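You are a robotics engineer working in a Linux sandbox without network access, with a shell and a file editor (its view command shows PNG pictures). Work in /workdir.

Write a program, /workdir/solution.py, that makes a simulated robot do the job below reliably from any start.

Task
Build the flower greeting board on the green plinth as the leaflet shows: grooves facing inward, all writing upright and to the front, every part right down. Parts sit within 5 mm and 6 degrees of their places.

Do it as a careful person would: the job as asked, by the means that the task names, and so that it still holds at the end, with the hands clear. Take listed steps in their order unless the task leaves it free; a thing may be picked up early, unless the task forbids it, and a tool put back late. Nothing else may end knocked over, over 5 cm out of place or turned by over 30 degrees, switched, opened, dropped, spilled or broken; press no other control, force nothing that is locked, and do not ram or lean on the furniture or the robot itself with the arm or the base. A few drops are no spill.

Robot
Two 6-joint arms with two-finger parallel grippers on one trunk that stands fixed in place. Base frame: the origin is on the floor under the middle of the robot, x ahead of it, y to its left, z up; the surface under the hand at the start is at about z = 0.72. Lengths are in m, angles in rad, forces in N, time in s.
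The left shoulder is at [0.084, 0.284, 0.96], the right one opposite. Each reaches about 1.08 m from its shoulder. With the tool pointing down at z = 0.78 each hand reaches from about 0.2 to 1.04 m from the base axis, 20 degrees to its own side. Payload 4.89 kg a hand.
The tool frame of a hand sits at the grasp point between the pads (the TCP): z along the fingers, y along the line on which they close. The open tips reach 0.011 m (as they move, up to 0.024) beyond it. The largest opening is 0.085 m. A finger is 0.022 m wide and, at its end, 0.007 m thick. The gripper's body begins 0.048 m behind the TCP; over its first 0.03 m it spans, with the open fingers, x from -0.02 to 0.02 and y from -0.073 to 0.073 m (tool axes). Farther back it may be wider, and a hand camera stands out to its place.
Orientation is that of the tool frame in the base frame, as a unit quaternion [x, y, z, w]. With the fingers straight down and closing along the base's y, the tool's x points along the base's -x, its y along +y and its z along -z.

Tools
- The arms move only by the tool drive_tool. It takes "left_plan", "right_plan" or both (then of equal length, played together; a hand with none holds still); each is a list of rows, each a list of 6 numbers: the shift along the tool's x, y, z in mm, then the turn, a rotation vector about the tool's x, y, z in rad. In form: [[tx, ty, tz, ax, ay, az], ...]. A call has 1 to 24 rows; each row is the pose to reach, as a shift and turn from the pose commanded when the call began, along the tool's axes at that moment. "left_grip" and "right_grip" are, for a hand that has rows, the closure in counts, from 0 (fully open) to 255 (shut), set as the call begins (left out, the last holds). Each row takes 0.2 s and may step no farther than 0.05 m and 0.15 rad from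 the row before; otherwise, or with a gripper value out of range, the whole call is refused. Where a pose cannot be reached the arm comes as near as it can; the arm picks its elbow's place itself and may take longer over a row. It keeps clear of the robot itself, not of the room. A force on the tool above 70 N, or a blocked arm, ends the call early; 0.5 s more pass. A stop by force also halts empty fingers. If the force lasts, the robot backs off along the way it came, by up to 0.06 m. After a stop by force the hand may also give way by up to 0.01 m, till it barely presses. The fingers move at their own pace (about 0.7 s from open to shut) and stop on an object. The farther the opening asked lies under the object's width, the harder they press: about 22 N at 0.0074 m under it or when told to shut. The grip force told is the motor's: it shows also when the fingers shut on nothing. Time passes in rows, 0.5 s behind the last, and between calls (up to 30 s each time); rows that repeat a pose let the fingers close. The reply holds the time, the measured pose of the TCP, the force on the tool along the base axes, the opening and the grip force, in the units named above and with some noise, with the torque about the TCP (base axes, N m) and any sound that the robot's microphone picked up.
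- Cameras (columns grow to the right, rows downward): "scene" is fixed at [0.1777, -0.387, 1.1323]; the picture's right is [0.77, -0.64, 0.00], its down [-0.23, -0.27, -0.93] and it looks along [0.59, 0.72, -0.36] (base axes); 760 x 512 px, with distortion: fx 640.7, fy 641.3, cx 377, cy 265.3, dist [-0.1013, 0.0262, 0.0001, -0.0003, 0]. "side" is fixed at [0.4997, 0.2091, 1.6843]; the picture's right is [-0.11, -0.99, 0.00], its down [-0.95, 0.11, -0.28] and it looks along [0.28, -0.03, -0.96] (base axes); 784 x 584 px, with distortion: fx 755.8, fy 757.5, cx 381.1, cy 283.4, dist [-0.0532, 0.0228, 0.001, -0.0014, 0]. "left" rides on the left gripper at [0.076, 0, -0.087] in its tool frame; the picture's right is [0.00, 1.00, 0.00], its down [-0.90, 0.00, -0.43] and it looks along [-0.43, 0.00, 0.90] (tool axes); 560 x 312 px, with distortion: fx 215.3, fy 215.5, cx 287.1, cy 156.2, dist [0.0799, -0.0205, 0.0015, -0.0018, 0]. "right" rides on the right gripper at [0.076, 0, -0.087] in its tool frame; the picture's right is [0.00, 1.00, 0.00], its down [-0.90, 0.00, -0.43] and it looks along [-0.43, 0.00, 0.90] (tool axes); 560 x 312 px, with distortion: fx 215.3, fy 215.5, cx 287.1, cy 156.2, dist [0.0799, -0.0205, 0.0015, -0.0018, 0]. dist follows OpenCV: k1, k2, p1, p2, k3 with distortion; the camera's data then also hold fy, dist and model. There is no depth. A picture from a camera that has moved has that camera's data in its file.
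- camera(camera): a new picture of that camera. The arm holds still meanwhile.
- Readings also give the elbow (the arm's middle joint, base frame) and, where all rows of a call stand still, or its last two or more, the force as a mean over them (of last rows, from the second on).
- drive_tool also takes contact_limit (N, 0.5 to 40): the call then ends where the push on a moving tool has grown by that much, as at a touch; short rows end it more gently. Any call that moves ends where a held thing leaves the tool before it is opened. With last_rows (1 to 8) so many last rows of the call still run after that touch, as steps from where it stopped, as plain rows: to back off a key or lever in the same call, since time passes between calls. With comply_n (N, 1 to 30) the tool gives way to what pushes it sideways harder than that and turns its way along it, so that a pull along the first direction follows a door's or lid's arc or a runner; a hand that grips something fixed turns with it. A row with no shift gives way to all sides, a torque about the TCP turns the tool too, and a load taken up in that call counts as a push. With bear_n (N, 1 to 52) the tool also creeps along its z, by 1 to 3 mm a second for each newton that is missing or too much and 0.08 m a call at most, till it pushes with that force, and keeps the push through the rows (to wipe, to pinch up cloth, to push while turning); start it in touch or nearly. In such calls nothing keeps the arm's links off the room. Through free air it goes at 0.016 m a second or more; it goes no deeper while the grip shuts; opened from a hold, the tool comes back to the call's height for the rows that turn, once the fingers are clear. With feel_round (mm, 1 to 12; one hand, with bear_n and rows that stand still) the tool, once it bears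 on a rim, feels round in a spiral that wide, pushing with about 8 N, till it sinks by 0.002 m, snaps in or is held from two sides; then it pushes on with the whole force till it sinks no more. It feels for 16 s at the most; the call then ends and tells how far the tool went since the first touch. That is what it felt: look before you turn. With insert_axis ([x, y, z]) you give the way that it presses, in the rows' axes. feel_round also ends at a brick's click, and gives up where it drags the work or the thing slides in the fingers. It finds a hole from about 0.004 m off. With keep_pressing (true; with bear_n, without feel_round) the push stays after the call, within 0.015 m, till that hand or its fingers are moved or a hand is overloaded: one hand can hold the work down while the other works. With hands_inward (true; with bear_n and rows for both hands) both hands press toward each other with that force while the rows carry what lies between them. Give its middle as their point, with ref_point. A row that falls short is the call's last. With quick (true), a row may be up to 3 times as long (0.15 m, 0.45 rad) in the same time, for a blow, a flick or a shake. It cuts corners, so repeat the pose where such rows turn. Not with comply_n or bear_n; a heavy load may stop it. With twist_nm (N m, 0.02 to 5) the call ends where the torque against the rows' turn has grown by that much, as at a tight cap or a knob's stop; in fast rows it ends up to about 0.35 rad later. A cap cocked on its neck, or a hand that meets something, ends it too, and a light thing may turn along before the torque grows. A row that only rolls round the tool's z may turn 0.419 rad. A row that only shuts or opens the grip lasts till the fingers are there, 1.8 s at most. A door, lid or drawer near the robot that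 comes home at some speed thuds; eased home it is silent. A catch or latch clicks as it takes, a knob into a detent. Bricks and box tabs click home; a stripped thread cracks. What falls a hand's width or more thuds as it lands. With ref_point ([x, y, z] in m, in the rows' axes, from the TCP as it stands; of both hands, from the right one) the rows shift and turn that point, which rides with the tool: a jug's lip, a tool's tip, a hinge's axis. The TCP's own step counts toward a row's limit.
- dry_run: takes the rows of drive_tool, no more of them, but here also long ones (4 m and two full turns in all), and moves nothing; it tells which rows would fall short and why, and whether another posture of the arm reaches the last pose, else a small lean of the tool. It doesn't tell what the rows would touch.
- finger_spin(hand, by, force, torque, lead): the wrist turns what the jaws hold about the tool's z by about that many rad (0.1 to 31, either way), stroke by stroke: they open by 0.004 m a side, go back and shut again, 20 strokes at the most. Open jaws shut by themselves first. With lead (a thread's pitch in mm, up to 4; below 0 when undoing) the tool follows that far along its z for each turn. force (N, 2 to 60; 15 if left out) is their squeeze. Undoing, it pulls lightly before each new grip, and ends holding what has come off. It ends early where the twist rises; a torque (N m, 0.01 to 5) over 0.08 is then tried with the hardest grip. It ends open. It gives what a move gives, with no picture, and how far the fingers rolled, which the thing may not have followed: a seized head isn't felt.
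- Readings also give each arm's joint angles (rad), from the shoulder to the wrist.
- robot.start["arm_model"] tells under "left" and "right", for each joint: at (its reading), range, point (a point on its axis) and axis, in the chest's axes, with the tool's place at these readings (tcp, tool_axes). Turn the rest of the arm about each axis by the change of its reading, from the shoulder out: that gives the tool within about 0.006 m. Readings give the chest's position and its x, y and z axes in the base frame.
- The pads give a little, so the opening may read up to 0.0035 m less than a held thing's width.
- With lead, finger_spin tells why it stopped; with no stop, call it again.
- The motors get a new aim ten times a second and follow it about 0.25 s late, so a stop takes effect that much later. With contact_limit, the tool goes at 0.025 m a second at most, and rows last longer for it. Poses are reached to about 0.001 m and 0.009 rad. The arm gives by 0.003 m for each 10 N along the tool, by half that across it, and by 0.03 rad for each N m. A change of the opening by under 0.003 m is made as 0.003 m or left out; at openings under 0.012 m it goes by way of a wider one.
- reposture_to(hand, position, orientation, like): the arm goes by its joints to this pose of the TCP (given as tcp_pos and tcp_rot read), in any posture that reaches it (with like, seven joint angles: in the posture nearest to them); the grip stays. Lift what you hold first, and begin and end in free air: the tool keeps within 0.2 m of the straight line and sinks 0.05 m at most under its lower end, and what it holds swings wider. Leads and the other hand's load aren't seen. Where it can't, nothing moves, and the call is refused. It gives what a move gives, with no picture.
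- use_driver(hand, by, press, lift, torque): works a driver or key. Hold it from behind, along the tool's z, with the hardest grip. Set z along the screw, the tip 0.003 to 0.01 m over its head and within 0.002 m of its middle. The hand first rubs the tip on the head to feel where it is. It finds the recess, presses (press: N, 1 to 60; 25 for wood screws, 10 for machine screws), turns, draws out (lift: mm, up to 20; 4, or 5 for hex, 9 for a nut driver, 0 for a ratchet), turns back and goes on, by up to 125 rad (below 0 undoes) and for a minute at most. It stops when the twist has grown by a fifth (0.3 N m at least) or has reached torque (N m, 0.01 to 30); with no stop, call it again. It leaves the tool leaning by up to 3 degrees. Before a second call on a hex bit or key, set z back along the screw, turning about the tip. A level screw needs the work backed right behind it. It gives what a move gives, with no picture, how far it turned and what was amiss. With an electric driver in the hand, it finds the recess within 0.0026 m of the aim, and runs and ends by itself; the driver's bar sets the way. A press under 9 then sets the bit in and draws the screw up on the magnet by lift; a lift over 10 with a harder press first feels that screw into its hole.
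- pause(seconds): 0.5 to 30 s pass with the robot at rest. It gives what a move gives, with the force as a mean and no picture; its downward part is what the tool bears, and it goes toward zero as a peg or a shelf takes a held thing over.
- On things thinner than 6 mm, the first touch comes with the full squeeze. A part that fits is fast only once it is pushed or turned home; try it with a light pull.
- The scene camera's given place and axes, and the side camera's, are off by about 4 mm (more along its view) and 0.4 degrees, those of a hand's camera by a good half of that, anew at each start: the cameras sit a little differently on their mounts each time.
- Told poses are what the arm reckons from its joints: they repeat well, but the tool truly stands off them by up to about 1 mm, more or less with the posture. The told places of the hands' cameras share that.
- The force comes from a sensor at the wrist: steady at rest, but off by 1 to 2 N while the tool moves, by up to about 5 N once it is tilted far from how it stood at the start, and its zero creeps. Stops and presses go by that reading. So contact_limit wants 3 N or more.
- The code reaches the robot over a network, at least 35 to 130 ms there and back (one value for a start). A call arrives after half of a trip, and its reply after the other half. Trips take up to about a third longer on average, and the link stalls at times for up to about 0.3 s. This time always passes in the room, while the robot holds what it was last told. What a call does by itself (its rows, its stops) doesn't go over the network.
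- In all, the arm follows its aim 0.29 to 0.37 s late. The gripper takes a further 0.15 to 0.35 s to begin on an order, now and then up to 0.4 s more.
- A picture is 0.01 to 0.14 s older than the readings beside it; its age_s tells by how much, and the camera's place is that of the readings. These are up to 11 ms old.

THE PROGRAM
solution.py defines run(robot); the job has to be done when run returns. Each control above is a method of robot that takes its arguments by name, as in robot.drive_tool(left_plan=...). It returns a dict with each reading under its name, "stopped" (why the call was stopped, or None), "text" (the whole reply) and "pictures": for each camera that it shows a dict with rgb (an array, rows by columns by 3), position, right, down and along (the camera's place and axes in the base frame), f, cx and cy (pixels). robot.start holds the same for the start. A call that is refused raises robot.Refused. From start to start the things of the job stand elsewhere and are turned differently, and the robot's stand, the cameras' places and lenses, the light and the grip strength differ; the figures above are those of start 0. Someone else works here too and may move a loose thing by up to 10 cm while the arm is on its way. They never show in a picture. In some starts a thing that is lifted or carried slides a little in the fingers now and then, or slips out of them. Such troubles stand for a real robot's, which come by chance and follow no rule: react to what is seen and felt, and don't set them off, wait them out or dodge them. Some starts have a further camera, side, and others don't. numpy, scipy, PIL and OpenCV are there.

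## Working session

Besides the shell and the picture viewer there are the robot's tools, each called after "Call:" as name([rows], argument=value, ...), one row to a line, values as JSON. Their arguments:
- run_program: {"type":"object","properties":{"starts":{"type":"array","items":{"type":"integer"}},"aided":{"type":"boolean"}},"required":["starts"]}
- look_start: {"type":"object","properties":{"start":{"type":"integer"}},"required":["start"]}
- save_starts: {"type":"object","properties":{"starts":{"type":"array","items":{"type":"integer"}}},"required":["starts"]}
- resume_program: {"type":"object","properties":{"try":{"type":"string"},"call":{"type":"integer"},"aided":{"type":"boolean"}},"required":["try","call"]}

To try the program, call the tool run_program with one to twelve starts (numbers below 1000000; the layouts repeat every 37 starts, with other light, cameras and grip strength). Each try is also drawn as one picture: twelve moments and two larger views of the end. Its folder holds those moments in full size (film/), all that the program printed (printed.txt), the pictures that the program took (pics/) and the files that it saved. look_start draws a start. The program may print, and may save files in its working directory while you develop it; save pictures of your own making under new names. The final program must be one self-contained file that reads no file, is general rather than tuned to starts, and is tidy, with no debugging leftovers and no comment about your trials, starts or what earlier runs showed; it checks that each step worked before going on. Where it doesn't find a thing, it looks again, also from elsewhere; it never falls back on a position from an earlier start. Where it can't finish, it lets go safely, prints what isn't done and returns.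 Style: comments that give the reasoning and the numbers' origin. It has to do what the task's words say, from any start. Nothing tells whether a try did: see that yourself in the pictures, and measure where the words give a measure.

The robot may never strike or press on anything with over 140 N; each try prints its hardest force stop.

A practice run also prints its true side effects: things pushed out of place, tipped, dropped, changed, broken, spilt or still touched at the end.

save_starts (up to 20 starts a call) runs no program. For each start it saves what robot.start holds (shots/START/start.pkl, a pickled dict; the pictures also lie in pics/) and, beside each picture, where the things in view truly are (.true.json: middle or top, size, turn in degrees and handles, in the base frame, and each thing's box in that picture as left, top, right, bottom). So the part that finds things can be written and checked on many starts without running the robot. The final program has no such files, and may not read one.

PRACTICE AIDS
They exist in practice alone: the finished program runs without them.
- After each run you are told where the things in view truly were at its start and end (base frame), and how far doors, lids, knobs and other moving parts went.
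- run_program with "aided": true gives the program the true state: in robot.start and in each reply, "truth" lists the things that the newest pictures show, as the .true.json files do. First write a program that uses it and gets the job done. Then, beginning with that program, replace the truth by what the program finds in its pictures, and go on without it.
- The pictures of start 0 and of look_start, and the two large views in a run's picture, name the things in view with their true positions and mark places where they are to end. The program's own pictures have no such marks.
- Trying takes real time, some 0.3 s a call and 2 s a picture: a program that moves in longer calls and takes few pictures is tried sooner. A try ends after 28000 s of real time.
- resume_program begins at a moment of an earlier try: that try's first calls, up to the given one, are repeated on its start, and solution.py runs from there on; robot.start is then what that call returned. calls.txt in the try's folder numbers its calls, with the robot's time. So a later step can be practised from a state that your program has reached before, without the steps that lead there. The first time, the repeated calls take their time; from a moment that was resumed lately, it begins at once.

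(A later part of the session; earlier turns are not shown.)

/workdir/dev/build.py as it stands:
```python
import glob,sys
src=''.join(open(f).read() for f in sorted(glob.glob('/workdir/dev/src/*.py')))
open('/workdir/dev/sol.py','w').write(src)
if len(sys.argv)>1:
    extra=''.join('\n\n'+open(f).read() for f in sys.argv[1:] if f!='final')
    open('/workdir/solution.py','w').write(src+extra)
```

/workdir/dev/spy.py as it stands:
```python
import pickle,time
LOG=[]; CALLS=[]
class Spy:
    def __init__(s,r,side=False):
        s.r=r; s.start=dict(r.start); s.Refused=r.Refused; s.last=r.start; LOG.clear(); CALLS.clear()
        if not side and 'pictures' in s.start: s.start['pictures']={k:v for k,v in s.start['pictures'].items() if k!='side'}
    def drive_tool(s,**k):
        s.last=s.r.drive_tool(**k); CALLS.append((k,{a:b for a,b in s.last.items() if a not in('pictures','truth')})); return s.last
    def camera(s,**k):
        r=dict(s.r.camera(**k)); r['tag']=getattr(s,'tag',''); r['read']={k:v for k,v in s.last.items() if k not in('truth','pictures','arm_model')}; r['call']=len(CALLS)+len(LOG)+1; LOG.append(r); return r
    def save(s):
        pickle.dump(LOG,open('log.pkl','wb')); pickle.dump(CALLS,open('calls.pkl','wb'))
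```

```bash
cd /workdir/dev; sed -n 1,360p src/90_job.py
```

```text
# ----------------------------------------------------------------------------------------- the job

HOVER = 0.018    # a held part is measured this far above the mouth that it goes into
DOUBT = 0.002    # how well the things next to the fingers are known
LEEWAY = 0.035   # how far the plinth may be shifted: well short of the 5 cm that count as out of place


class Step:
    """A part, its seat in the plinth's frame (mm), and how far it slides down to get there (mm)."""

    def __init__(self, name, shape, place, depth, axes=UPRIGHT):
        self.name, self.part = name, Thing(shape, np.eye(4))
        self.seat, self.depth = pose(np.array(place) / 1000, axes), depth / 1000
        self.between_posts = shape in (RED_PANEL, BLUE_PANEL, CROWN)
        self.doubt = DOUBT  # the room kept round the hand; lowered where there is no other way

    def costs(self, arm, plinth, obstacles):
        """What each grasp would cost this arm at each of the seats, with the plinth at that frame."""
        tools, widths, _ = grasps_of(self.part.shape)
        seats = plinth @ self.seat @ self.part.shape.symmetry
        return awkwardness(arm, seats[:, None] @ tools, widths, self.depth + HOVER, obstacles)


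def leaflet_steps():
    post_foot, post_top = PLINTH_TOP - SOCKET_DEPTH, PLINTH_TOP - SOCKET_DEPTH + POST_LENGTH
    red_foot, blue_foot = PLINTH_TOP, PLINTH_TOP + PANEL_HEIGHT
    return [Step("left post", POST, (-SOCKET_X, SOCKET_Y, post_foot), SOCKET_DEPTH),
            Step("right post", POST, (SOCKET_X, SOCKET_Y, post_foot), SOCKET_DEPTH, turn(Z, np.pi)),
            Step("red panel", RED_PANEL, (0, SOCKET_Y, red_foot), post_top - red_foot),
            Step("blue panel", BLUE_PANEL, (0, SOCKET_Y, blue_foot), post_top - blue_foot),
            Step("crown", CROWN, (0, SOCKET_Y, post_top - CROWN_DEPTH), CROWN_DEPTH),
            Step("left posy", POSY, (-HOLE_X, HOLE_Y, PLINTH_TOP - HOLE_DEPTH), HOLE_DEPTH),
            Step("right posy", POSY, (HOLE_X, HOLE_Y, PLINTH_TOP - HOLE_DEPTH), HOLE_DEPTH),
            Step("name card", CARD, (0, SLOT_Y, PLINTH_TOP - SLOT_DEPTH), SLOT_DEPTH)]


def held_belief(arm, slack=1.0):
    """A held part can slide along the pads, most easily downward, and swing between them. Across them it has
    little room, and they set it square: flat faces well, narrow edges less well, a posy's round head not at all."""
    part, pads, wobble = arm.held, arm.tool @ pose((tip_reach(arm.gap) - 0.012) * Z), 0.05
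    pads = pads @ pose(axes=turn(Y, np.arctan2(pads[2, 0], pads[2, 2])))  # z as nearly up as it goes
    if part.shape is not POSY:
        hold = inverse(pads) @ part.frame
        across = hold[:3, abs(hold[1, :3]).argmax()]
        hold = pose(axes=turn(np.cross(across, Y), np.sign(across[1]))) @ hold
        part.frame = pads @ shifted(hold, -apply(hold, part.shape.middle) * Y)
        wobble = 0.025 if arm.gap > 0.036 else 0.006
    return part, pads, (0.0012 * slack, 0.001, 0.004, wobble, 0.025 * slack, wobble)


class Job:
    def __init__(self, robot):
        self.rig = Rig(robot)
        self.finder, self.plinth, self.steps = Finder(self.rig), Thing(PLINTH, np.eye(4)), leaflet_steps()
        self.done, self.leans, self.leeway, self.failed_grasps = [], [], LEEWAY, []

    @property
    def room(self):
        return self.rig.room

    @property
    def built(self):
        return [self.plinth] + [step.part for step in self.done]

    # ---- the plinth

    def find_plinth(self):
        """Finds the plinth anew. With parts built in, it is the whole that is looked for."""
        if not self.done:
            self.finder.find(self.plinth, height=0.07)
            if not self.plinth.sides_known:
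                raise PlinthMoved("the plinth's front cannot be told")
            return
        solids = PLINTH.solids + [solid.at(step.seat) for step in self.done for solid in step.part.shape.solids]
        boxes = sum((step.part.shape.boxes.at(step.seat) for step in self.done), PLINTH.boxes)
        board = Thing(Shape("board", solids, boxes, [UPRIGHT]), self.plinth.frame)
        self.room.things = [thing for thing in self.room.things if thing not in self.built] + [board]
        try:
            views = self.finder.find(board)
            self.plinth.frame = board.frame
        except Trouble as trouble:
            raise PlinthMoved(trouble)
        finally:
            self.room.things = [thing for thing in self.room.things if thing is not board] + self.built
            self.seat_built_parts()
        fit([resting(self.plinth)], views, self.room.furnishings(self.plinth))
        self.seat_built_parts()

    def seat_built_parts(self):
        for step in self.done:
            step.part.frame = self.plinth.frame @ step.seat

    def check_board(self, views, before):
        """After a fit: makes sure that the plinth has stayed, and that nothing was knocked out of it."""
        if self.finder.has_moved(self.plinth, before, views):
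            self.seat_built_parts()
            raise PlinthMoved("the plinth is not where it was")
        if all(step.part in self.room.things for step in self.steps):  # a part that is lost may hide others
            for step in self.done:
                if self.finder.is_gone(step.part, views):
                    self.done.remove(step)
                    raise Trouble(f"the {step.name} has come out")

    def calibrate(self):
        """Finds out how the cameras sit: seen from all sides, the plinth must come out in one place."""
        self.find_plinth()
        views = [view for arm in self.rig.arms for view in self.rig.looks_at(
            4, self.plinth.points, viewing_distance(PLINTH), [arm], ignoring=[self.plinth])]
        blockers = self.room.furnishings(self.plinth)
        fit([resting(self.plinth)], views, blockers)
        if any(self.plinth.belied_by([view]) for view in views):
            raise Trouble("the plinth has moved")
        fit([resting(self.plinth)], views + self.rig.fixed_views(), blockers, calibrate=True)

    def front_cost(self, frame, doubt):
        """What the parts in front of the finished board would cost to set in, were the plinth at this frame
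        and all things wider by the doubt."""
        board = sum((step.part.shape.boxes.at(step.seat) for step in self.steps[:5]), PLINTH.boxes).at(frame)
        obstacles = (self.room.obstacles(self.plinth, *(step.part for step in self.steps), doubt=doubt)
                     + board.grown((doubt, doubt, 0)))
        return sum(min((step.costs(arm, frame, obstacles) + grasps_of(step.part.shape)[2]).min()
                       for arm in self.rig.arms) for step in self.steps[5:])

    def make_room(self):
        """A plinth that faces the leaflet may leave the hand too little room or reach for the posies and
        the card. Then it is drawn forward and turned, as far as that helps; if need be, after the loose parts
        have been taken out of its way. A push misses its aim by some 3 mm."""
        frame, loose = self.plinth.frame, [step for step in self.loose_steps() if not self.room.in_block(step.part)]
        far_side = np.sign(frame[:3, 1] @ self.room.bench[:3, 1])
        # As much room to spare round the hand as can be had.
        for room, movable in ((0.008, []), (0.005, []), (DOUBT, []), (DOUBT, loose), (0, loose)):
            if np.isfinite(self.front_cost(frame, room)):
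                return
            moving, options = [*self.built, *(step.part for step in movable)], []
            for swing in (0, -3, 3, -6, 6, -10, 10):  # rad for each m; 10 makes 20 degrees, of the 30 allowed
                way = np.array([nudged(frame, (0, -far_side * by, 0, 0, 0, swing * by))
                                for by in np.arange(0, self.leeway + 0.001, 0.005)])
                gaps = PLINTH.boxes.gaps(way, self.room.furnishings(*moving) + self.room.clutter)
                way = way[np.logical_and.accumulate(gaps >= min(gaps[0] - 0.001, DOUBT))]
                choices = len(way) > 2 and self.push_choices(way, far_side, self.room.obstacles(*moving))
                if choices and np.isfinite(cost := self.front_cost(way[-1], room + 0.003)):
                    options.append((cost, way, choices))
            for _, way, choices in sorted(options, key=lambda option: option[0]):
                swept = sum((PLINTH.boxes.at(each) for each in way), Boxes())
                in_the_way = (step for step in movable if PLINTH.boxes.gaps(way, step.part.boxes).min() < DOUBT)
                if all(self.put_aside(step, self.finder.find(step.part), swept) for step in in_the_way):
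                    if any(self.push_plinth(way, far_side, arm, grasp) for _, arm, grasp in choices):
                        return

    def push_choices(self, way, far_side, others):
        """How the plinth can be slid through these frames, as (cost, arm, grasp), the cheapest first. It is too
        wide to grip, so the open fingers reach behind it and push; with two contacts it follows their turn."""
        # The near corners of the tips come half way down the far face, 3 mm behind it. The line of a push that
        # also turns it lies off its middle by the turn for each m, times its radius of gyration squared.
        change, behind, choices = difference(way[0], way[-1]), way[0] @ pose(0.003 * far_side * Y), []
        contact = PLINTH.size * (0, 0.5 * far_side, 0.5) + change[5] / change[1] * 0.075 ** 2 * X
        grasps = np.array([pose(contact, turn(X, -far_side * lean) @ pointing_down(side * QUARTER))
                           @ pose(-0.011 * side * far_side * X - tip_reach(FULL_GAP) * Z)
                           for lean in (0, 0.15, 0.3, 0.45) for side in (1, -1)])
        for arm in self.rig.arms:
            costs = awkwardness(arm, behind @ grasps, FULL_GAP, 0.03, self.room.obstacles())
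            choices += [(cost, arm, grasp) for grasp, cost in zip(grasps, costs)
                        if np.isfinite(cost) and arm.free(way @ grasp, hand_boxes(FULL_GAP), others, 0).all()]
        return sorted(choices, key=lambda choice: choice[0])

    def push_plinth(self, way, far_side, arm, grasp):
        """Returns whether the hand got there."""
        rig, before, behind = self.rig, self.plinth.frame, pose(0.003 * far_side * Y) @ grasp
        if not self.reach_for(arm, self.plinth, behind, FULL_GAP, [before @ grasp, way[-1] @ grasp]):
            return False
        last = [rig.look(name) for name in rig.cameras]
        self.fit_with_board([], last)
        self.check_board(last, before)
        if not rig.drive(arm, [before @ behind], 0.005, touch=5):
            self.leeway -= apart(before, way[-1])[0]
            rig.drive(arm, [way[-1] @ grasp], 0.002, touch=12)  # it slides with about 3 N
            self.plinth.frame = arm.tool @ inverse(grasp)
            self.seat_built_parts()
        off = shifted(arm.tool, 0.004 * far_side * before[:3, 1])
        rig.drive(arm, [off, drawn_back(off)], 0.01)
        self.find_plinth()
        return True

    def fit_with_board(self, beliefs, views, leans=()):
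        """Fits parts together with the plinth, which cancels the cameras' errors between them. For each of
        the `leans`, a post is fitted along: it can do no more than tilt in its socket, from that pose."""
        beliefs = [*beliefs, resting(self.plinth)]
        for step, (lean, spread) in zip(self.steps, leans):
            step.part.frame = self.plinth.frame @ lean
            socket = step.part.frame @ pose(SOCKET_DEPTH / 2000 * Z)
            beliefs.append((step.part, socket, (0.0005, 0.0005, 0.0003, spread, spread, 0.01)))
        fit(beliefs, views, self.room.furnishings(*(belief[0] for belief in beliefs)))

    def measure_posts(self):
        """Their tops may stand some 5 mm off, more than a groove or the crown takes up. It needs looks from
        several sides to tell."""
        before, posts = self.plinth.frame, [step.part for step in self.steps[:2]]
        points = np.concatenate([thing.points for thing in (self.plinth, *posts)])
        views = self.rig.looks_at(3, points, 0.27, self.rig.arms, ignoring=[self.plinth, *posts])
        views += self.rig.fixed_views()
        for _ in range(2):  # the second time round, the sockets are where the plinth was found
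            self.fit_with_board([], views, [(step.seat, 0.015) for step in self.steps[:2]])
        self.check_board(views, before)
        self.leans = [(inverse(self.plinth.frame) @ post.frame, 0.008) for post in posts]

    def seats(self, step):
        return self.plinth.frame @ step.seat @ step.part.shape.symmetry

    def entry(self, step, seat):
        """The seat, moved so that the part meets its mouth: posts have play, so their tops are taken as seen."""
        if not step.between_posts:
            return seat
        left, right = (apply(each.part.frame, POST_LENGTH / 1000 * Z) for each in self.steps[:2])
        along = unit((right - left) * (1, 1, 0))
        along *= np.sign(along @ seat[:3, 0])
        return pose((*(left + right)[:2] / 2, seat[2, 3]), np.c_[along, np.cross(Z, along), Z])

    def sits(self, step, views):
        """Whether the views show the part right down in its seat and the right way round.
        The limits are a little tighter than the task's 5 mm and 6 degrees."""
        shape = step.part.shape
        probe = Thing(shape, self.plinth.frame @ step.seat)
        self.room.things.remove(step.part)
        self.fit_with_board([(probe, probe.frame, SWAY)], views)
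        self.room.things.append(step.part)
        seat = self.plinth.frame @ step.seat
        foot = shape.corners[shape.corners[:, 2] < 0.001]
        off = apply(probe.frame, foot) - apply(seat, foot)
        lean = np.arccos(min(probe.frame[2, 2], 1))
        scores = side_scores(probe, views, self.room.furnishings(step.part))[0] if len(shape.marks) else [0]
        good = (probe.match() > FOUND and np.linalg.norm(off[:, :2], axis=1).max() < 0.0045
                and off[:, 2].mean() < 0.0025 and lean < 0.1 and max(scores) - scores[0] < 0.12)
        if good:
            step.part.frame = probe.frame
        return good

    # ---- taking a part

    def placing_costs(self, arm, step):
        return step.costs(arm, self.plinth.frame, self.room.obstacles(step.part, doubt=max(step.doubt, 0)))

    def plans(self, giver, step, hand_overs):
        """What the other arm may aim at in taking the part over, if it is to be placed after so many
        hand-overs; each as (the costs of its grasps, the room that it is to leave free on the part)."""
        tools, widths, own_costs = grasps_of(step.part.shape)
        if hand_overs > 2:  # any change of hold may open a way
            return [(own_costs + self.rig.random.random(len(tools)), Boxes())]
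        costs = self.placing_costs(giver if hand_overs == 2 else self.rig.other(giver), step).min(0) + own_costs
        plans = [(costs, Boxes())] if hand_overs == 1 and np.isfinite(costs).any() else []
        while hand_overs == 2 and np.isfinite(costs).any() and len(plans) < 4:
            i = costs.argmin()
            way_in = [drawn_back(tools[i], back) for back in (0, BACK_OFF / 2, BACK_OFF)]
            plans.append((own_costs, sum((hand_boxes(opening_for(widths[i])).at(tool) for tool in way_in), Boxes())))
            costs[alike(tools, tools[i], 2)] = np.inf
        return plans

    def pick_choices(self, step, lift):
        """Grasps with which the part can be lifted and then placed or passed on: those that need the
        fewest hand-overs first, and of these the cheapest."""
        rig, part = self.rig, step.part
        tools, widths, own_costs = grasps_of(part.shape)
        grasps = part.shape.symmetry[:, None] @ tools
        placing = np.array([self.placing_costs(arm, step) for arm in rig.arms])
        if not np.isfinite(placing).any():
            step.doubt = min(step.doubt, 0)
            raise Trouble(f"no hand has room to set the {step.name} in")
        obstacles = self.room.obstacles(part, doubt=step.doubt)
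        picking = own_costs + [awkwardness(arm, part.frame @ grasps, widths, lift, obstacles) for arm in rig.arms]
        for tool in self.failed_grasps:
            picking[:, alike(part.frame @ grasps, tool, 2) | alike(part.frame @ grasps, tool @ HALF_ROLL, 2)] = np.inf
        for hand_overs in range(0 if part.sides_known else 1, 4):
            plans = [hand_overs and self.plans(arm, step, hand_overs) for arm in rig.arms]
            costs = picking + (1.0 if hand_overs else 0.1) * rig.random.random(picking.shape)
            costs += [[[0 if each else np.inf]] for each in plans] if hand_overs else placing.min(1, keepdims=True)
            for _ in range(10 if hand_overs else 25):
                if not np.isfinite(costs).any():
                    break
                a, s, i = np.unravel_index(costs.argmin(), costs.shape)
                arm, grasp, width, hold = rig.arms[a], grasps[s, i], widths[i], inverse(grasps[s, i])
                costs[a, alike(grasps, grasp)] = np.inf  # should this one fail, so would those
                if hand_overs:
                    goal = next((frame @ grasp for plan in plans[a]
                                 for frame, _, _ in meetings(rig, arm, hold, width, part, *plan)), None)
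                else:
                    goal = shifted(self.seats(step)[placing[a, :, i].argmin()] @ tools[i], (step.depth + HOVER) * Z)
                carried = hand_boxes(width) + part.shape.boxes.at(hold)
                if goal is not None and rig.way(arm, shifted(part.frame @ grasp, lift * Z), goal, carried,
                                                self.room.obstacles(part), part, hold):
                    yield arm, grasp, width

    def reach_for(self, arm, part, grasp, width, afterwards=()):
        """Brings the open hand to a short way before the grasp; returns whether there was a way."""
        rig, opening = self.rig, opening_for(width)
        if arm.gap > opening + 0.003:
            rig.grip(arm, opening)
        if not rig.go(arm, drawn_back(part.frame @ grasp), afterwards, other_stays=bool(rig.other(arm).held)):
            return False
        if arm.gap < opening - 0.003:
            rig.grip(arm, opening)
        return True

    def close_on(self, arm, part, grasp, width):
        """Moves in by feel, shuts, and checks by the opening that the part is between the pads."""
        rig, tool = self.rig, part.frame @ grasp
        try:
            if rig.drive(arm, [drawn_back(tool), tool], 0.005, touch=6) and apart(arm.tool, tool)[0] > 0.004:
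                raise Trouble(f"the fingers met something on their way to the {part.shape.name}")
            if tool[2, 2] < -0.98 and part.boxes.highest - tool[2, 3] + tip_reach(width) < 0.007:
                # A thin part: the tips feel for what it lies on, and allow for growing longer as they shut.
                rig.drive(arm, [drawn_back(tool, -0.012)], 0.001, touch=4)
                rig.drive(arm, [drawn_back(arm.tool, tip_reach(width) - tip_reach(arm.gap))], 0.002)
            rig.grip(arm, width - 0.01)  # 7.4 mm under the width gives the full squeeze
            if abs(arm.gap - width) > min(0.006, 0.7 * width):
                rig.grip(arm, opening_for(width))
                raise Trouble(f"the fingers missed the {part.shape.name}")
        except Trouble:
            rig.drive(arm, [drawn_back(arm.tool)], 0.01)
            raise
        arm.held = part
        held_belief(arm)

    def pick(self, step, views):
        """Takes the part and lifts it clear; returns the arm, or None if no hand can get at it."""
        rig, part, lift = self.rig, step.part, lift_for(step.part, self.room)
        for arm, grasp, width in self.pick_choices(step, lift):
            tool = part.frame @ grasp
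            if self.reach_for(arm, part, grasp, width, [tool, shifted(tool, lift * Z)]):
                last, before = [rig.look(name) for name in rig.cameras], part.frame
                fit([(part, before, SWAY)], views + last, self.room.furnishings(part), reach=4)
                if self.finder.has_moved(part, before, last):
                    raise Trouble(f"the {part.shape.name} has moved")
                self.failed_grasps.append(tool)  # till it has worked
                self.close_on(arm, part, grasp, width)
                self.lift(arm, shifted(arm.tool, lift * Z))
                self.failed_grasps.clear()
                # Held this far off its middle, a part may sag between the pads and hang down into the way.
                if abs(np.cross(part.middle - arm.tool[:3, 3], Z) @ arm.tool[:3, 1]) > 0.065:
                    self.inspect(arm)
                return arm
        self.failed_grasps.clear()
        return None

    def put_aside(self, step, views, avoid=Boxes()):
        """Moves a part to a free spot of the bench; returns whether a hand could get at it."""
        arm = self.pick(step, views)
        if arm:
            self.set_down(arm, avoid)
            self.finder.find(step.part)
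        return bool(arm)

    def free_up(self, step):
        """For a part that seems hemmed in. It may have pushed its neighbours off as it fell, so these are
        measured anew. If they have stayed, a loose one that touches it is put aside, or else the part is nudged."""
        part, before = step.part, step.part.points
        if self.measure_neighbours(part, before, 0.06):
            return
        for loose in self.loose_steps(part):
            other = loose.part
```

```bash
cd /workdir/dev; sed -n 360,710p src/90_job.py
```

```text
            other = loose.part
            if other.shape is not POSY and not self.room.stand_of(other).highest:
                if other.shape.boxes.gaps(other.frame[None], part.boxes)[0] < 0.01:
                    if self.put_aside(loose, self.finder.find(other)):
                        return
        step.doubt = max(step.doubt - DOUBT, -DOUBT)  # the hand may graze things, since it moves in by feel
        self.nudge(part)
        self.measure_neighbours(part, np.concatenate(np.linspace(before, part.points, 8)), 0.005)

    def loose_steps(self, but=None):
        return [step for step in self.steps
                if step not in self.done and step.part is not but and step.part in self.room.things]

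    def measure_neighbours(self, part, points, within):
        """Measures the movable things near these points anew; returns whether any had moved."""
        near = {thing: thing.frame for thing in (self.plinth, *(step.part for step in self.loose_steps(part)))
                if thing.boxes.distance(points).min() < within}
        for thing in near:
            self.find_plinth() if thing is self.plinth else self.finder.find(thing)
        return any(apart(before, thing.frame)[0] > 0.005 for thing, before in near.items())

    def nudge(self, part):
        """Slides the part with the shut fingers to where it can be taken, or failing that has more room."""
        rig, (tools, widths, _) = self.rig, grasps_of(part.shape)
        others, obstacles, choices = self.room.furnishings(part), self.room.obstacles(part, doubt=DOUBT), []
        for frame, arm, start, end in pushes(rig, part):
            grasps = frame @ part.shape.symmetry[:2, None] @ tools
            count = sum(np.isfinite(awkwardness(each, grasps, widths, 0.03, obstacles)).sum() for each in rig.arms)
            room = ramp(others.distance(apply(frame, part.shape.patches[:, :3])), 0, 0.04).mean()
            worth = np.log1p(count) + 2 * room + abs(frame[2, :3]).max() * 10 - 2 * apart(start, end)[0]
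            choices.append((worth + 0.3 * rig.random.random(), frame, arm, start, end))
        blocked = []
        for _, frame, arm, start, end in sorted(choices, key=lambda choice: -choice[0]):
            above = shifted(start, BACK_OFF * Z)
            if all(apart(start, other)[0] > 0.02 for other in blocked) and rig.go(arm, above, [start, end]):
                rig.grip(arm, 0)
                rig.drive(arm, [shifted(start, -0.006 * Z)], 0.002, touch=4)  # the tips feel for the bench
                if arm.tool[2, 3] > start[2, 3] + 0.006:  # they have come down on something else
                    rig.drive(arm, [above], 0.01)
                    blocked.append(start)
                    continue
                low = shifted(arm.tool, 0.001 * Z)
                rig.drive(arm, [low, shifted(low, end[:3, 3] - start[:3, 3])], 0.004, touch=10)
                part.frame = shifted(frame, (arm.tool[:3, 3] - end[:3, 3]) * (1, 1, 0))
                off = shifted(arm.tool, 0.004 * unit(start[:3, 3] - end[:3, 3]))
                rig.drive(arm, [off, shifted(off, BACK_OFF * Z)], 0.01, touch=10)
                return

    def lift(self, arm, tool):
        """Draws the held part out by feel. If it is jammed in the board, all of that (7 N) would come along,
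        so then it is put back and let go. The kit's blocks are fixed and take more."""
        low, name = arm.tool, arm.held.shape.name
        in_board = PLINTH.boxes.at(self.plinth.frame).distance(np.r_[arm.held.middle[:2], BENCH_Z]) < 0
        if self.rig.drive(arm, [tool], 0.005, touch=4.5 if in_board else 15):
            self.rig.drive(arm, [low], 0.005, touch=8)
            self.let_go(arm)
            raise Trouble(f"the {name} is stuck")

    def let_go(self, arm):
        width, arm.held = arm.gap, None
        self.rig.grip(arm, opening_for(width))
        self.rig.drive(arm, [drawn_back(arm.tool)], 0.01)

    # ---- a part in the hand

    def gauge(self, arm, views, fitter):
        """Measures how the part lies in the fingers. Some slides hardly show in the pictures, so it is taken
        to have moved little unless more fits clearly better. For the case that it has slid too far for its
        edges to be found, the pose along the pads that covers most of its colours is tried as well."""
        part, (_, pads, spread) = arm.held, held_belief(arm, 4)
        expected = part.frame
        steps = self.rig.random.normal(0, 1, (1500, 6)) * np.multiply(spread, (2, 0, 2, 1, 3, 1))
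        steps[::4, 0] *= 4  # a long part may also have been taken off its middle
        slid = np.array([nudged(pads, step) for step in steps]) @ inverse(pads) @ expected
        slid = slid[Search(part, views, self.room, 2).score(slid).argmax()]
        results = []
        for part.frame, slack, charge in ((expected, 1, 0), (expected, 4, 0.06), (slid, 4, 0.15)):
            fitter(held_belief(arm, slack))
            results.append((part.match() - charge, part.frame))
        _, part.frame = max(results, key=lambda result: result[0])
        fitter(held_belief(arm))
        if part.belied_by(views, 0.4):
            part.frame = expected
            raise Trouble(f"the {part.shape.name} cannot be made out in the fingers")

    def inspect(self, arm):
        """Has the other hand look at the held part."""
        part = arm.held
        views = [self.rig.look(arm.name)] + self.finder.look_closely(part, 2)
        self.gauge(arm, views, lambda belief: fit([belief], views, self.room.furnishings(part)))
        if not part.sides_known:
            self.finder.tell_sides(part, views, lambda: held_belief(arm))

    def hand_over(self, giver, step):
        """Passes the part to the other hand, unless a look at it shows that the giver can place it after all.
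        Returns the arm that holds it."""
        rig, part, taker = self.rig, step.part, self.rig.other(giver)
        plans = [plan for hand_overs in (1, 2, 3) for plan in self.plans(giver, step, hand_overs)]

        def options():
            """A few meetings for the first plan that has any."""
            found = (meetings(rig, giver, giver.hold, giver.gap, part, *plan) for plan in plans)
            return next(filter(None, (list(itertools.islice(each, 6)) for each in found)), [])

        for _ in range(3):
            if not any(rig.go(giver, frame @ inverse(giver.hold)) for frame, _, _ in options()):
                break
            self.inspect(giver)
            if not part.sides_known:
                continue
            if self.hover_choices(giver, step):
                return giver
            for frame, grasp, width in options():
                if np.allclose(frame, part.frame) and self.reach_for(taker, part, grasp, width):
                    self.close_on(taker, part, grasp, width)
                    self.let_go(giver)
                    return taker
        raise Trouble(f"the {part.shape.name} cannot be passed to the other hand")

    def hover_choices(self, arm, step):
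        """Which of the seats the arm can reach as it holds the part, the best first. The last 4 mm are left
        out, since a part drops that far by itself."""
        tools = pose(0.004 * Z) @ self.seats(step) @ inverse(arm.hold)
        costs = awkwardness(arm, tools, arm.gap, step.depth + HOVER - 0.004, self.room.obstacles(step.part))
        return [i for i in np.argsort(costs) if np.isfinite(costs[i])]

    def line_up(self, arm, step, index, watchers, offset):
        """Corrects the hovering part till the pictures show it over its mouth, or that far off it. Returns
        the tool's pose for that at the seat's height, or None if the arm cannot get there."""
        rig = self.rig
        for _ in range(4):
            views, before = [rig.look(name) for name in watchers], self.plinth.frame
            leans = self.leans if step.between_posts else ()
            self.gauge(arm, views, lambda belief: self.fit_with_board([belief], views, leans))
            self.check_board(views, before)
            if index not in self.hover_choices(arm, step):
                return None
            tool = shifted(self.entry(step, self.seats(step)[index]) @ inverse(arm.hold), offset)
            hover = shifted(tool, (step.depth + HOVER) * Z)
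            distance, angle = apart(arm.tool, hover)
            rig.drive(arm, [hover], 0.01)
            if distance < 0.004 and angle < 0.04:
                break
        return tool

    def set_in(self, arm, step):
        """Carries the part to its seat and lowers it. Returns the names of the cameras that watched,
        or None if the arm cannot do it with this hold."""
        rig, part, other = self.rig, step.part, self.rig.other(arm)
        for index in self.hover_choices(arm, step)[:4]:
            tool = self.seats(step)[index] @ inverse(arm.hold)
            if rig.go(arm, shifted(tool, (step.depth + HOVER) * Z), [tool, drawn_back(tool)]):
                break
        else:
            return None
        # The part can slide along the pads, which shows best to a camera that looks across them.
        foot = apply(part.frame, part.shape.corners[part.shape.corners[:, 2] < 0.001])
        across, watchers = arm.tool[:3, 1], [arm.name, *(name for name in rig.cameras if name not in HANDS)]
        points = np.r_[foot, foot - HOVER * Z, part.points[::3]]
        if rig.look_at(points, viewing_distance(part.shape), [other], facing=[across, -across], ignoring=[part],
                       avoid=arm.sweep(lines([arm.tool, tool, drawn_back(tool)], 0.04, 0.2))):
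            watchers.append(other.name)
        # The parts slide in with hardly any force. Where one does not, it is measured again and then tried
        # 2 mm to each side. The plinth's holes are chamfered and can guide it; between the posts, force only wedges.
        for again, offset in enumerate(0.002 * np.array([0 * X, 0 * X, Y, -Y, X, -X]) @ self.plinth.frame[:3, :3].T):
            tool, firm = self.line_up(arm, step, index, watchers, offset), again and not step.between_posts
            if tool is None:
                return None
            # Once it is in, it heads for its true seat, which sets leaning posts upright.
            seated = self.seats(step)[index] @ inverse(arm.hold) if step.between_posts else tool
            if not rig.drive(arm, [shifted(tool, (step.depth - 0.008) * Z)], 0.002, touch=12 if firm else 6):
                rig.drive(arm, [shifted(seated, -0.002 * Z)], 0.004, touch=10)  # 2 mm too low presses with 7 N
            elif firm and arm.tool[2, 3] > tool[2, 3] + 0.005:
                rig.feel_down(arm)
            if arm.tool[2, 3] < tool[2, 3] + 0.005:
                self.let_go(arm)
                return watchers
            self.lift(arm, shifted(tool, (step.depth + HOVER) * Z))
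        raise PlinthMoved(f"the {step.name} does not go in")

    def set_down(self, arm, avoid=Boxes()):
        """Puts the held part on a free spot of the bench, by feel: nearby, with room round it, and as level
        and as upright as the hold allows."""
        rig, part, shape, count = self.rig, arm.held, arm.held.shape, 30000
        leans = np.c_[rig.random.normal(0, 1, (count, 2)) * rig.random.choice((0, 0.6), (count, 1)), np.zeros(count)]
        frames = np.tile(np.eye(4), (count, 1, 1))
        frames[:, :3, :3] = ((Rotation.from_rotvec(np.outer(rig.random.uniform(-np.pi, np.pi, count), Z))
                              * Rotation.from_rotvec(leans)).as_matrix() @ rig.random.choice(shape.rests, count)
                             @ rig.random.choice(np.r_[shape.likeness, shape.symmetry], count)[:, :3, :3])
        spots = apply(self.room.bench, rig.random.uniform((0.06, 0.06, 0), (0.8, 0.36, 0), (count, 3)))
        frames[:, :3, 3] = spots - frames[:, :3, :3] @ shape.middle * (1, 1, 0)
        frames[:, 2, 3] -= (shape.corners @ frames[:, 2, :3].T).min(0)
        insets = ((inverse(self.room.bench) @ frames)[:, :2] @ np.insert(shape.corners, 3, 1, axis=1).T).min((1, 2))
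        gaps = shape.boxes.gaps(frames, self.room.furnishings(part) + self.room.clutter + avoid)
        costs = (3 * np.linalg.norm(leans, axis=1) + np.linalg.norm(spots - part.middle, axis=1) - frames[:, 2, 2]
                 + ramp(gaps, 0.03, 0) + 0.7 * ramp(insets, 0.12, 0))  # it may topple, and must not leave the bench
        tools = frames @ inverse(arm.hold)
        usable = (insets > 0.01) & (gaps > 0.008) & (tools[:, 2, 2] < -0.2)
        tools = tools[usable][np.argsort(costs[usable])[:1000]]
        clear = np.isfinite(awkwardness(arm, tools, arm.gap, 0.02, self.room.obstacles(part, doubt=0.005)))
        for tool in tools[clear][:8]:
            if rig.go(arm, shifted(tool, 0.025 * Z), [drawn_back(tool)]):
                rig.drive(arm, [shifted(tool, -0.01 * Z)], 0.002, touch=4)
                return self.let_go(arm)
        raise Trouble(f"there is no room to put the {shape.name} down")

    # ---- the steps

    def attempt(self, step):
        """One go at a step, from wherever its part is now."""
        part = step.part
        arm = next((arm for arm in self.rig.arms if arm.held is part), None)
        if not arm:
            self.make_room()
            if step.between_posts:
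                self.measure_posts()
            views = self.finder.find(part)
            if np.linalg.norm(part.middle - apply(self.plinth.frame @ step.seat, part.shape.middle)) < 0.015:
                if self.sits(step, views):
                    return
            arm = self.pick(step, views)
            if not arm:
                self.free_up(step)
                raise Trouble(f"no hand could take the {part.shape.name} where it was")
        for hand_overs in itertools.count():
            watchers = part.sides_known and self.set_in(arm, step)
            if watchers:
                break
            if hand_overs == 3:
                raise Trouble(f"no hold suits the {step.name}")
            arm = self.hand_over(arm, step)
        if not self.sits(step, [self.rig.look(name) for name in watchers]):
            raise Trouble(f"the {step.name} does not seem to sit right")

    def between_posts(self, part):
        x, y, z = 1000 * apply(inverse(self.plinth.frame), part.middle)
        return part in self.room.things and abs(x) < SOCKET_X and abs(y - SOCKET_Y) < 10 and z > PLINTH_TOP + 20

    def advance(self):
        """One go at the first step that is not done. If it has come undone, the parts that followed it have
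        to leave the hands and the posts first, to spots where its own part has not fallen."""
        step = next(step for step in self.steps if step not in self.done)
        for other in self.steps:  # whatever else has fallen may lie in the way
            if other is not step and other.part not in self.room.things:
                with contextlib.suppress(Trouble):  # it may show once this step's part is off it
                    self.finder.find(other.part)
        holders = [arm for arm in self.rig.arms if arm.held and arm.held is not step.part]
        stacked = [later for later in self.steps[:self.steps.index(step):-1] if self.between_posts(later.part)]
        if holders or stacked:
            self.finder.find(step.part)
        for arm in holders:
            self.set_down(arm)
        for later in stacked:
            self.done = [each for each in self.done if each is not later]
            views = self.finder.find(later.part)
            if self.between_posts(later.part) and not self.put_aside(later, views):
                raise Trouble(f"the {later.name} cannot be taken off again")
        self.attempt(step)
        self.done.append(step)
        self.seat_built_parts()

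    def rise(self):
        """Lifts each hand out of whatever it was close to, as far as it is free to, and opens the empty
        ones, whose fingers would block their cameras' view."""
        for arm in self.rig.arms:
            obstacles = self.room.obstacles(arm.held) + self.rig.other(arm).sweep([self.rig.other(arm).tool])
            poses = line(arm.tool, shifted(arm.tool, 0.06 * Z))
            good, gaps = arm.clearance(poses, arm.shape, obstacles)
            count = np.cumprod(good & (gaps > min(gaps[0] - 0.001, MARGIN))).sum()
            if count > 1 and gaps[0] < 0.025:
                self.rig.drive(arm, [poses[count - 1]], 0.005, touch=5)
            if not arm.held and arm.gap < 0.05 and arm.free(arm.tool[None], hand_boxes(FULL_GAP), obstacles, 0.005)[0]:
                self.rig.grip(arm, FULL_GAP)

    def persist(self, action, *arguments, tries=20):
        """Repeats an action till it gets through, clearing up after each trouble."""
        trouble, lost, held_through = None, False, 0
        for _ in range(tries):
            try:
                if trouble:
                    self.rise()
                if lost:
                    self.find_plinth()
                lost = False
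                for arm in self.rig.arms:
                    if arm.held and held_through >= 3:  # a fresh grasp may do better
                        self.set_down(arm)
                return action(*arguments)
            except SETBACKS as new:
                trouble, lost = new, lost or isinstance(new, PlinthMoved)
                held_through = held_through + 1 if any(arm.held for arm in self.rig.arms) else 0
                print(f"{trouble}; trying again")
        raise trouble

    def complete(self):
        for _ in range(2 * len(self.steps)):  # some may have to be done twice
            if len(self.done) < len(self.steps):
                self.persist(self.advance)

    def review(self):
        """Strikes off and returns the steps that no longer look right on the finished board. Posts and panels
        hide each other's edges, so they only have to be there: the crown sits only if they do."""
        parts, front = [step.part for step in self.steps], -self.plinth.frame[:3, 1]
        views = self.rig.looks_at(2, np.concatenate([part.points for part in parts]), 0.28, self.rig.arms,
                                  facing=[unit(front + 0.7 * Z)], ignoring=[self.plinth, *parts])
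        views += self.rig.fixed_views()
        before = self.plinth.frame
        self.fit_with_board([], views)
        if self.finder.has_moved(self.plinth, before, views):
            raise PlinthMoved("the plinth is not where it was")
        upset = [step for step in self.done if (self.finder.is_gone(step.part, views) if step in self.steps[:4]
                                                else not self.sits(step, views))]
        self.done = [step for step in self.done if step not in upset]
        return upset

    def build(self):
        # Things of one colour mask each other, so the larger ones are looked for first.
        parts = sorted((step.part for step in self.steps), key=lambda part: -part.shape.length)
        self.persist(self.finder.survey, [self.plinth, *parts], tries=3)
        self.persist(self.calibrate)
        for part in parts:  # now, while nothing can have fallen on them
            if part.shape in (RED_PANEL, BLUE_PANEL, CARD):
                self.persist(self.finder.read_print, part)
        self.complete()
        for _ in range(2):
            if not self.persist(self.review):
                break
            self.complete()

    def withdraw(self):
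        """Leaves nothing in the hands, and the hands well clear of the board."""
        for arm in self.rig.arms:
            if arm.held:
                self.set_down(arm)
        board = Boxes.spanning([(-200, -130, 0), (200, 130, 330)]).at(self.plinth.frame)
        for arm in self.rig.arms:
            self.rig.make_way(arm, board + self.rig.other(arm).sweep([self.rig.other(arm).tool]))


def run(robot):
    job = None
    try:
        job = Job(robot)
        job.build()
    except Exception as trouble:  # whatever it was, the hands must not be left holding a part
        print(f"Stopped: {trouble}.")
    if job:
        with contextlib.suppress(*SETBACKS):
            job.persist(job.withdraw, tries=3)
    missing = [step.name for step in job.steps if step not in job.done] if job else ["anything"]
    print(f"Not done: {', '.join(missing)}." if missing else "The board is built.")
```

```bash
cd /workdir/dev; export PYTHONPATH=.:$PYTHONPATH; python - <<'E'
import cv2, numpy as np
ims=[cv2.imread(f'/workdir/runs/042_start208/pics/{n}.png') for n in ('477_right','480_left','482_right','485_right')]
ims=[cv2.resize(i,None,fx=1.4,fy=1.4) for i in ims]
cv2.imwrite('/workdir/v.png',np.vstack([np.hstack(ims[:2]),np.hstack(ims[2:])]))
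E
cat snap.py; cat x_debug.py; cat verdict.py; cp ../solution.py ../solution_final_042.py; python build.py spy.py x_debug.py
```

```text
"""Run(name).at(call,what) -> job,args : the program's state at a moment of a try"""
import io
from data import *
np.set_printoptions(suppress=True,linewidth=170,precision=2)
class Run:
    def __init__(s,name):
        s.dir=glob.glob(f'/workdir/runs/{name}*')[0] if '_' in name else glob.glob(f'/workdir/runs/{name}_*')[0]
        s.L=pickle.load(open(s.dir+'/log.pkl','rb')); s.snaps,s.views,s.start=pickle.load(open(s.dir+'/snaps.pkl','rb'))
    def list(s,what=None): return [(c,n) for c,n,_ in s.snaps if what in(None,n)]
    def truth(s,v): return s.L[s.views[v.src][1]].get('truth',[]) if s.views[v.src][1]>=0 else []
    def at(s,call,what):
        blob=[b for c,n,b in s.snaps if n==what and c<=call][-1]; made={}; run=s
        class U(pickle.Unpickler):
            def persistent_load(u,pid):
                k,x=pid
                if k=='class': return getattr(S,x)
                if k=='shape': return [v for v in vars(S).values() if isinstance(v,S.Shape) and v.name==x][0]
                if k=='robot': return None
                if x not in made: made[x]=object.__new__(LazyView); made[x].src=x
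                return made[x]
        job,args,marks=U(io.BytesIO(blob)).load()
        for v in vars(S).values():
            if isinstance(v,S.Shape): v.marks,v.slides=marks[v.name] if isinstance(marks[v.name],tuple) else (v.marks,v.slides)
        if not hasattr(job.room,'blocks'):
            r=job.room; r.blocks=S.Boxes()
            if r.stands:
                t=list(r.stands)[0]; keep=r.stands[t]; r.stand_of=lambda t:keep; r.note_stand(t); del r.stand_of
        S.Step.doubt=S.DOUBT
        if not hasattr(job,'failed_grasps'): job.failed_grasps=[]
        for a in job.rig.arms: a.linkage=S.Linkage(s.start['arm_model'][a.name],s.start['chest position'])
        for v in made.values(): v.__dict__['_mk']=(s,job.rig.cameras); v.camera=job.rig.cameras[s.views[v.src][0]]
        return job,args
class LazyView(S.View):
    def __getattr__(v,a):
        if a.startswith('_') or '_mk' not in v.__dict__: raise AttributeError(a)
        run,cams=v.__dict__.pop('_mk'); name,i,f,h,gain,*nm=run.views[v.src]
        pic=run.start['pictures'][name] if i<0 else run.L[i]['pictures'][name]; cam=cams[name]; keep=cam.gain,cam.wood_pixels,cam.error
        cam.gain,cam.wood_pixels=gain,1e9; cam.rays=getattr(cam,'rays',None); S.View.__init__(v,cam,pic,S.Boxes(f,h)); cam.gain,cam.wood_pixels,_=keep
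        if nm: v.name=nm[0]
        v.call=0 if i<0 else run.L[i]['call']
        return getattr(v,a)
def show(ims,cols=None,width=1500):
    rows=[]; cur=[]
    for im in ims:
        if im.size==0: continue
        if cur and sum(i.shape[1]+4 for i in cur)+im.shape[1]>width: rows.append(strip(cur)); cur=[]
        cur.append(im)
    rows.append(strip(cur)); w=max(r.shape[1] for r in rows)
    cv2.imwrite('/workdir/v.png',np.vstack([cv2.copyMakeBorder(r,0,4,0,w-r.shape[1],0) for r in rows]))
import traceback,io,os
_run=run; DBG=[]; SPY=[None]; JOB=[None]; SNAPS=[]; _mod=Job.__module__
def NOW(): return len(CALLS)+len(LOG)
def D(*a):
    DBG.append('%4d %4.0fs '%(NOW(),SPY[0].last.get('time_s',0))+' '.join(str(x) for x in a))
    with open('debug.txt','a') as f: f.write(DBG[-1]+'\n')
def _r(x,k=1000,n=1): return '['+' '.join('%.*f'%(n,v*k) for v in np.ravel(x))+']'
_SH=[PLINTH,POST,RED_PANEL,BLUE_PANEL,CARD,CROWN,POSY,LEAFLET]
class _P(pickle.Pickler):
    def persistent_id(s,o):
        if isinstance(o,View): return ('view',o.src)
        if isinstance(o,Shape) and o in _SH: return ('shape',o.name)
        if isinstance(o,Spy): return ('robot',0)
        if isinstance(o,np.ndarray) and o.ndim==3 and o.shape[2]==3 and o.shape[0]>100: return ('robot',1)
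        if isinstance(o,type) and o.__module__==_mod: return ('class',o.__name__)
def snap(name,*a):
    if JOB[0] is None: return
    f=io.BytesIO(); _P(f).dump((JOB[0],[x for x in a if not callable(x)],{sh.name:(sh.marks,sh.slides) for sh in _SH})); SNAPS.append((NOW(),name,f.getvalue()))
VIEWS=[]
_vi=View.__init__
def _vinit(s,camera,picture,boxes):
    _vi(s,camera,picture,boxes); s.src=len(VIEWS)
    VIEWS.append((camera.name,len(LOG)-1,boxes.frames,boxes.halves,camera.gain.copy(),s.name))
View.__init__=_vinit
def terr(thing):
    key={'plinth':'plinth','red panel':'red lett','blue panel':'blue lett','post':'post','crown':'crown','posy':'posy','name card':'card'}.get(thing.shape.name)
    for l in LOG[::-1][:4]:
        T=[t for t in l.get('truth',[]) if key and key in t['name']]
        if T:
            t=min(T,key=lambda t:np.linalg.norm(thing.middle-t['centre'])); R=thing.frame[:3,:3]
            yaw=(np.degrees(np.arctan2(R[1,0],R[0,0]))-t['yaw']+180)%360-180
            return 'err%s yaw %.1f tilt %.1f/%s'%(_r(thing.middle-t['centre']),yaw,np.degrees(np.arccos(np.clip(R[2,2],-1,1))),t.get('tilt',''))
    return 'at'+_r(thing.middle,1000,0)+' tilt %.1f'%np.degrees(np.arccos(np.clip(thing.frame[2,2],-1,1)))
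def per(t): return ' '.join('%s%d/%d'%((v[0] if isinstance(v,tuple) else v.camera.name)[:2],a,b) for v,(a,b,*_) in t.shown.items() if b>0)+' e%d/%d'%tuple(np.sum(list(t.shown.values()),0)[2:])
def wrapm(cls,name,after,before=None,sn=False):
    f=getattr(cls,name)
    def g(s,*a,**k):
        if sn: snap(name,*a)
        c=before(s,*a) if before else None
        try: r=f(s,*a,**k)
        except Exception as t:
            if not hasattr(t,'told'): t.told=1; D(' !',name,t if isinstance(t,Trouble) else 'BUG '+traceback.format_exc()[-700:])
            raise
        after(s,r,c,*a,**k); return r
    setattr(cls,name,g)
def _tag(t): SPY[0].tag=t
_no=lambda *a,**k:None
wrapm(Job,'__init__',lambda s,*a:JOB.__setitem__(0,s))
wrapm(Finder,'survey',lambda s,r,c,things:D('survey',[(t.shape.name[:4],'%.2f'%t.match()) for t in s.room.things],len(s.room.clutter.frames),'cpu %.0f'%time.process_time()),lambda s,*a:_tag('bench'))
wrapm(Finder,'overview',lambda s,r,c,*a:(snap('overview',r),D(' overview',len(r))))
wrapm(Finder,'recognise',lambda s,r,c,t,v:D(' recognise',t.shape.name,r,'%.2f'%t.match(),per(t),terr(t)),sn=True)
wrapm(Finder,'find',lambda s,r,c,t,**k:D(' found',t.shape.name,t.sides_known,len(r),terr(t)),lambda s,t,*a:_tag('find '+t.shape.name))
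wrapm(Job,'calibrate',lambda s,r,c:D('calibrated',[(n,_r(c.error)) for n,c in s.rig.cameras.items() if n in HANDS],'%.2f'%s.plinth.match(),terr(s.plinth)),sn=True)
wrapm(Job,'attempt',lambda s,r,c,st:D('DONE',st.name,terr(st.part),'cpu %.0f'%time.process_time()),lambda s,st:D('STEP',st.name),sn=True)
wrapm(Job,'close_on',lambda s,r,c,arm,part,g,w:D(' closed',arm.name,'gap %.1f'%(arm.gap*1e3),'tcp',_r(g[:3,3],1000,0),'z',_r(g[:3,2],1,2),'look',per(part)[-40:],terr(part)),lambda s,*a:_tag('held'),sn=True)
wrapm(Job,'gauge',lambda s,r,c,arm,v,f:D(' gauge','%.2f'%arm.held.match(),per(arm.held),'slid',_r(difference(c,arm.hold),1000,0),terr(arm.held),'| pl %.2f'%s.plinth.match(),per(s.plinth).split()[-1]),lambda s,arm,*a:arm.hold,sn=True)
wrapm(Job,'hand_over',lambda s,r,c,g,st:D(' handed',g.name,'->',r.name),sn=True)
wrapm(Job,'set_down',lambda s,r,c,*a:D(' set down'),sn=True)
wrapm(Job,'measure_posts',lambda s,r,c:D(' posts',[_r(apply(l,.173*Z)[:2]) for l,_ in s.leans],[terr(t.part)[:20] for t in s.steps[:2]],'pl %.2f'%s.plinth.match()),sn=True); wrapm(Job,'check_board',_no,sn=True); wrapm(Job,'lift',_no); wrapm(Job,'pick',lambda s,r,c,*a:r or D(' ! NO PICK'),sn=True); wrapm(Job,'set_in',_no,sn=True); wrapm(Job,'withdraw',_no,sn=True)
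wrapm(Job,'push_plinth',lambda s,r,c,w,*a:D(' pushed',r,_r(difference(w[0],w[-1])),'got',_r(difference(w[0],s.plinth.frame))),sn=True); wrapm(Job,'make_room',_no,sn=True); wrapm(Job,'review',lambda s,r,c:D('review',[x.name for x in r]),sn=True)
wrapm(Job,'nudge',lambda s,r,c,p:D(' NUDGED',_r(p.middle-c)),lambda s,p:p.middle,sn=True); wrapm(Finder,'tell_sides',_no,sn=True); wrapm(Finder,'read_print',lambda s,r,c,t:D(' print',t.shape.name,t.shape.marks.shape,terr(t)),sn=True)
def _sits(s,r,c,st,v):
    p=PROBE[0]; D(' sits',st.name,r,'%.2f'%p.match(),per(p),_r(difference(s.plinth.frame@st.seat,PROBE[1])),SC[0])
PROBE=[None,None]; SC=[None]; INS=[0]
def _fwb(s,r,c,b,*a):
    if b: PROBE[:]=b[0][0],b[0][0].frame
wrapm(Job,'fit_with_board',_fwb); wrapm(Job,'sits',_sits,lambda s,*a:SC.__setitem__(0,None),sn=True)
_ts=side_scores
def side_scores(t,v,b):
    r=_ts(t,v,b); SC[0]=_r(r[0],1,2)+_r((inverse(t.frame@t.shape.likeness[r[0].argmax()])@r[1][r[0].argmax()])[[0,2],3],1000,0)
    if t is not PROBE[0]: D('  sides',t.shape.name,SC[0])
    return r
def _drv(s,r,c,arm,poses,*a,**k):
    if k.get('touch') and r: D('  felt',k['touch'],'short',_r(arm.tool[:3,3]-poses[-1][:3,3]),'F',SPY[0].last[arm.name+'_force'])
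wrapm(Rig,'drive',_drv); wrapm(Rig,'feel_down',lambda s,r,c,arm:D('  FEEL',_r(arm.tool[:3,3]-c),SPY[0].last['stopped']),lambda s,arm:arm.tool[:3,3].copy())
def run(robot):
    DBG.clear(); SNAPS.clear(); VIEWS.clear(); JOB[0]=None; SPY[0]=spy=Spy(robot,side=globals().get("SIDE",True))
    try: _run(spy)
    except Exception: print(traceback.format_exc()[-900:]); D(traceback.format_exc())
    D('END cpu %.0f'%time.process_time(),'rss',__import__('resource').getrusage(0).ru_maxrss//1000); snap('end'); spy.save(); pickle.dump((SNAPS,VIEWS,spy.start),open('snaps.pkl','wb'))
"""verdict.py RUNPREFIX : true end state against the plinth (aided runs only), and the troubles"""
import sys,glob,pickle,numpy as np,re
WANT={'post':[(-100,20,92),(100,20,92)],'red lett':[(0,20,61)],'blue lett':[(0,20,127)],'crown':[(0,20,194)],'posy':[(-88,-28,36),(88,-28,36)],'card':[(0,-30,38)]}
def judge(T):
    p=[t for t in T if 'plinth' in t['name']][-1]; a=np.radians(p['yaw']); R=np.array([[np.cos(a),np.sin(a),0],[-np.sin(a),np.cos(a),0],[0,0,1]]); out=[]
    for k,ws in WANT.items():
        for w in ws:
            c=[(R@(np.array(t['centre'])-[*p['centre'][:2],.72])*1000-w,t) for t in T if k in t['name']]
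            if not c: out.append(k+'?'); continue
            d,t=min(c,key=lambda x:np.linalg.norm(x[0])); y=(t['yaw']-p['yaw']-(180 if w[0]==100 else 0)+180)%360-180
            if k=='crown' : y=(y+90)%180-90
            if k=='post' and t.get('tilt',0)>170: y=(y+360)%360-180; t=dict(t,tilt=180-t['tilt'])
            if k=='posy': y=0
            if np.linalg.norm(d)>3.5 or abs(y)>3 or t.get('tilt',0)>4: out.append('%s %s y%d t%s'%(k,d.round(),y,t.get('tilt')))
    return out or 'OK'
for d in sorted(sum((glob.glob(f'/workdir/runs/{a}*') for a in sys.argv[1:]),[])):
    try: L=pickle.load(open(d+'/log.pkl','rb'))
    except Exception: L=[]
    T=[]
    for l in L[-8:]:
        for t in l.get('truth',[]): T=[u for u in T if not(u['name']==t['name'] and (np.linalg.norm(np.subtract(u['centre'],t['centre']))<.02 or not any(k in t['name'] for k in('post','posy'))))]+[t]
    txt=open(d+'/debug.txt').read().split('\n')
    print(d.split('/')[-1],judge(T) if T else '-',txt[-2][:40])
    for l in txt:
        if re.search(r' ! |BUG|NUDGED|FEEL|pushed|INJ|review \[.+\]|handed|set down|sits.*False',l): print('   ',re.sub(r' +\d+s ',' ',l)[:130])
```

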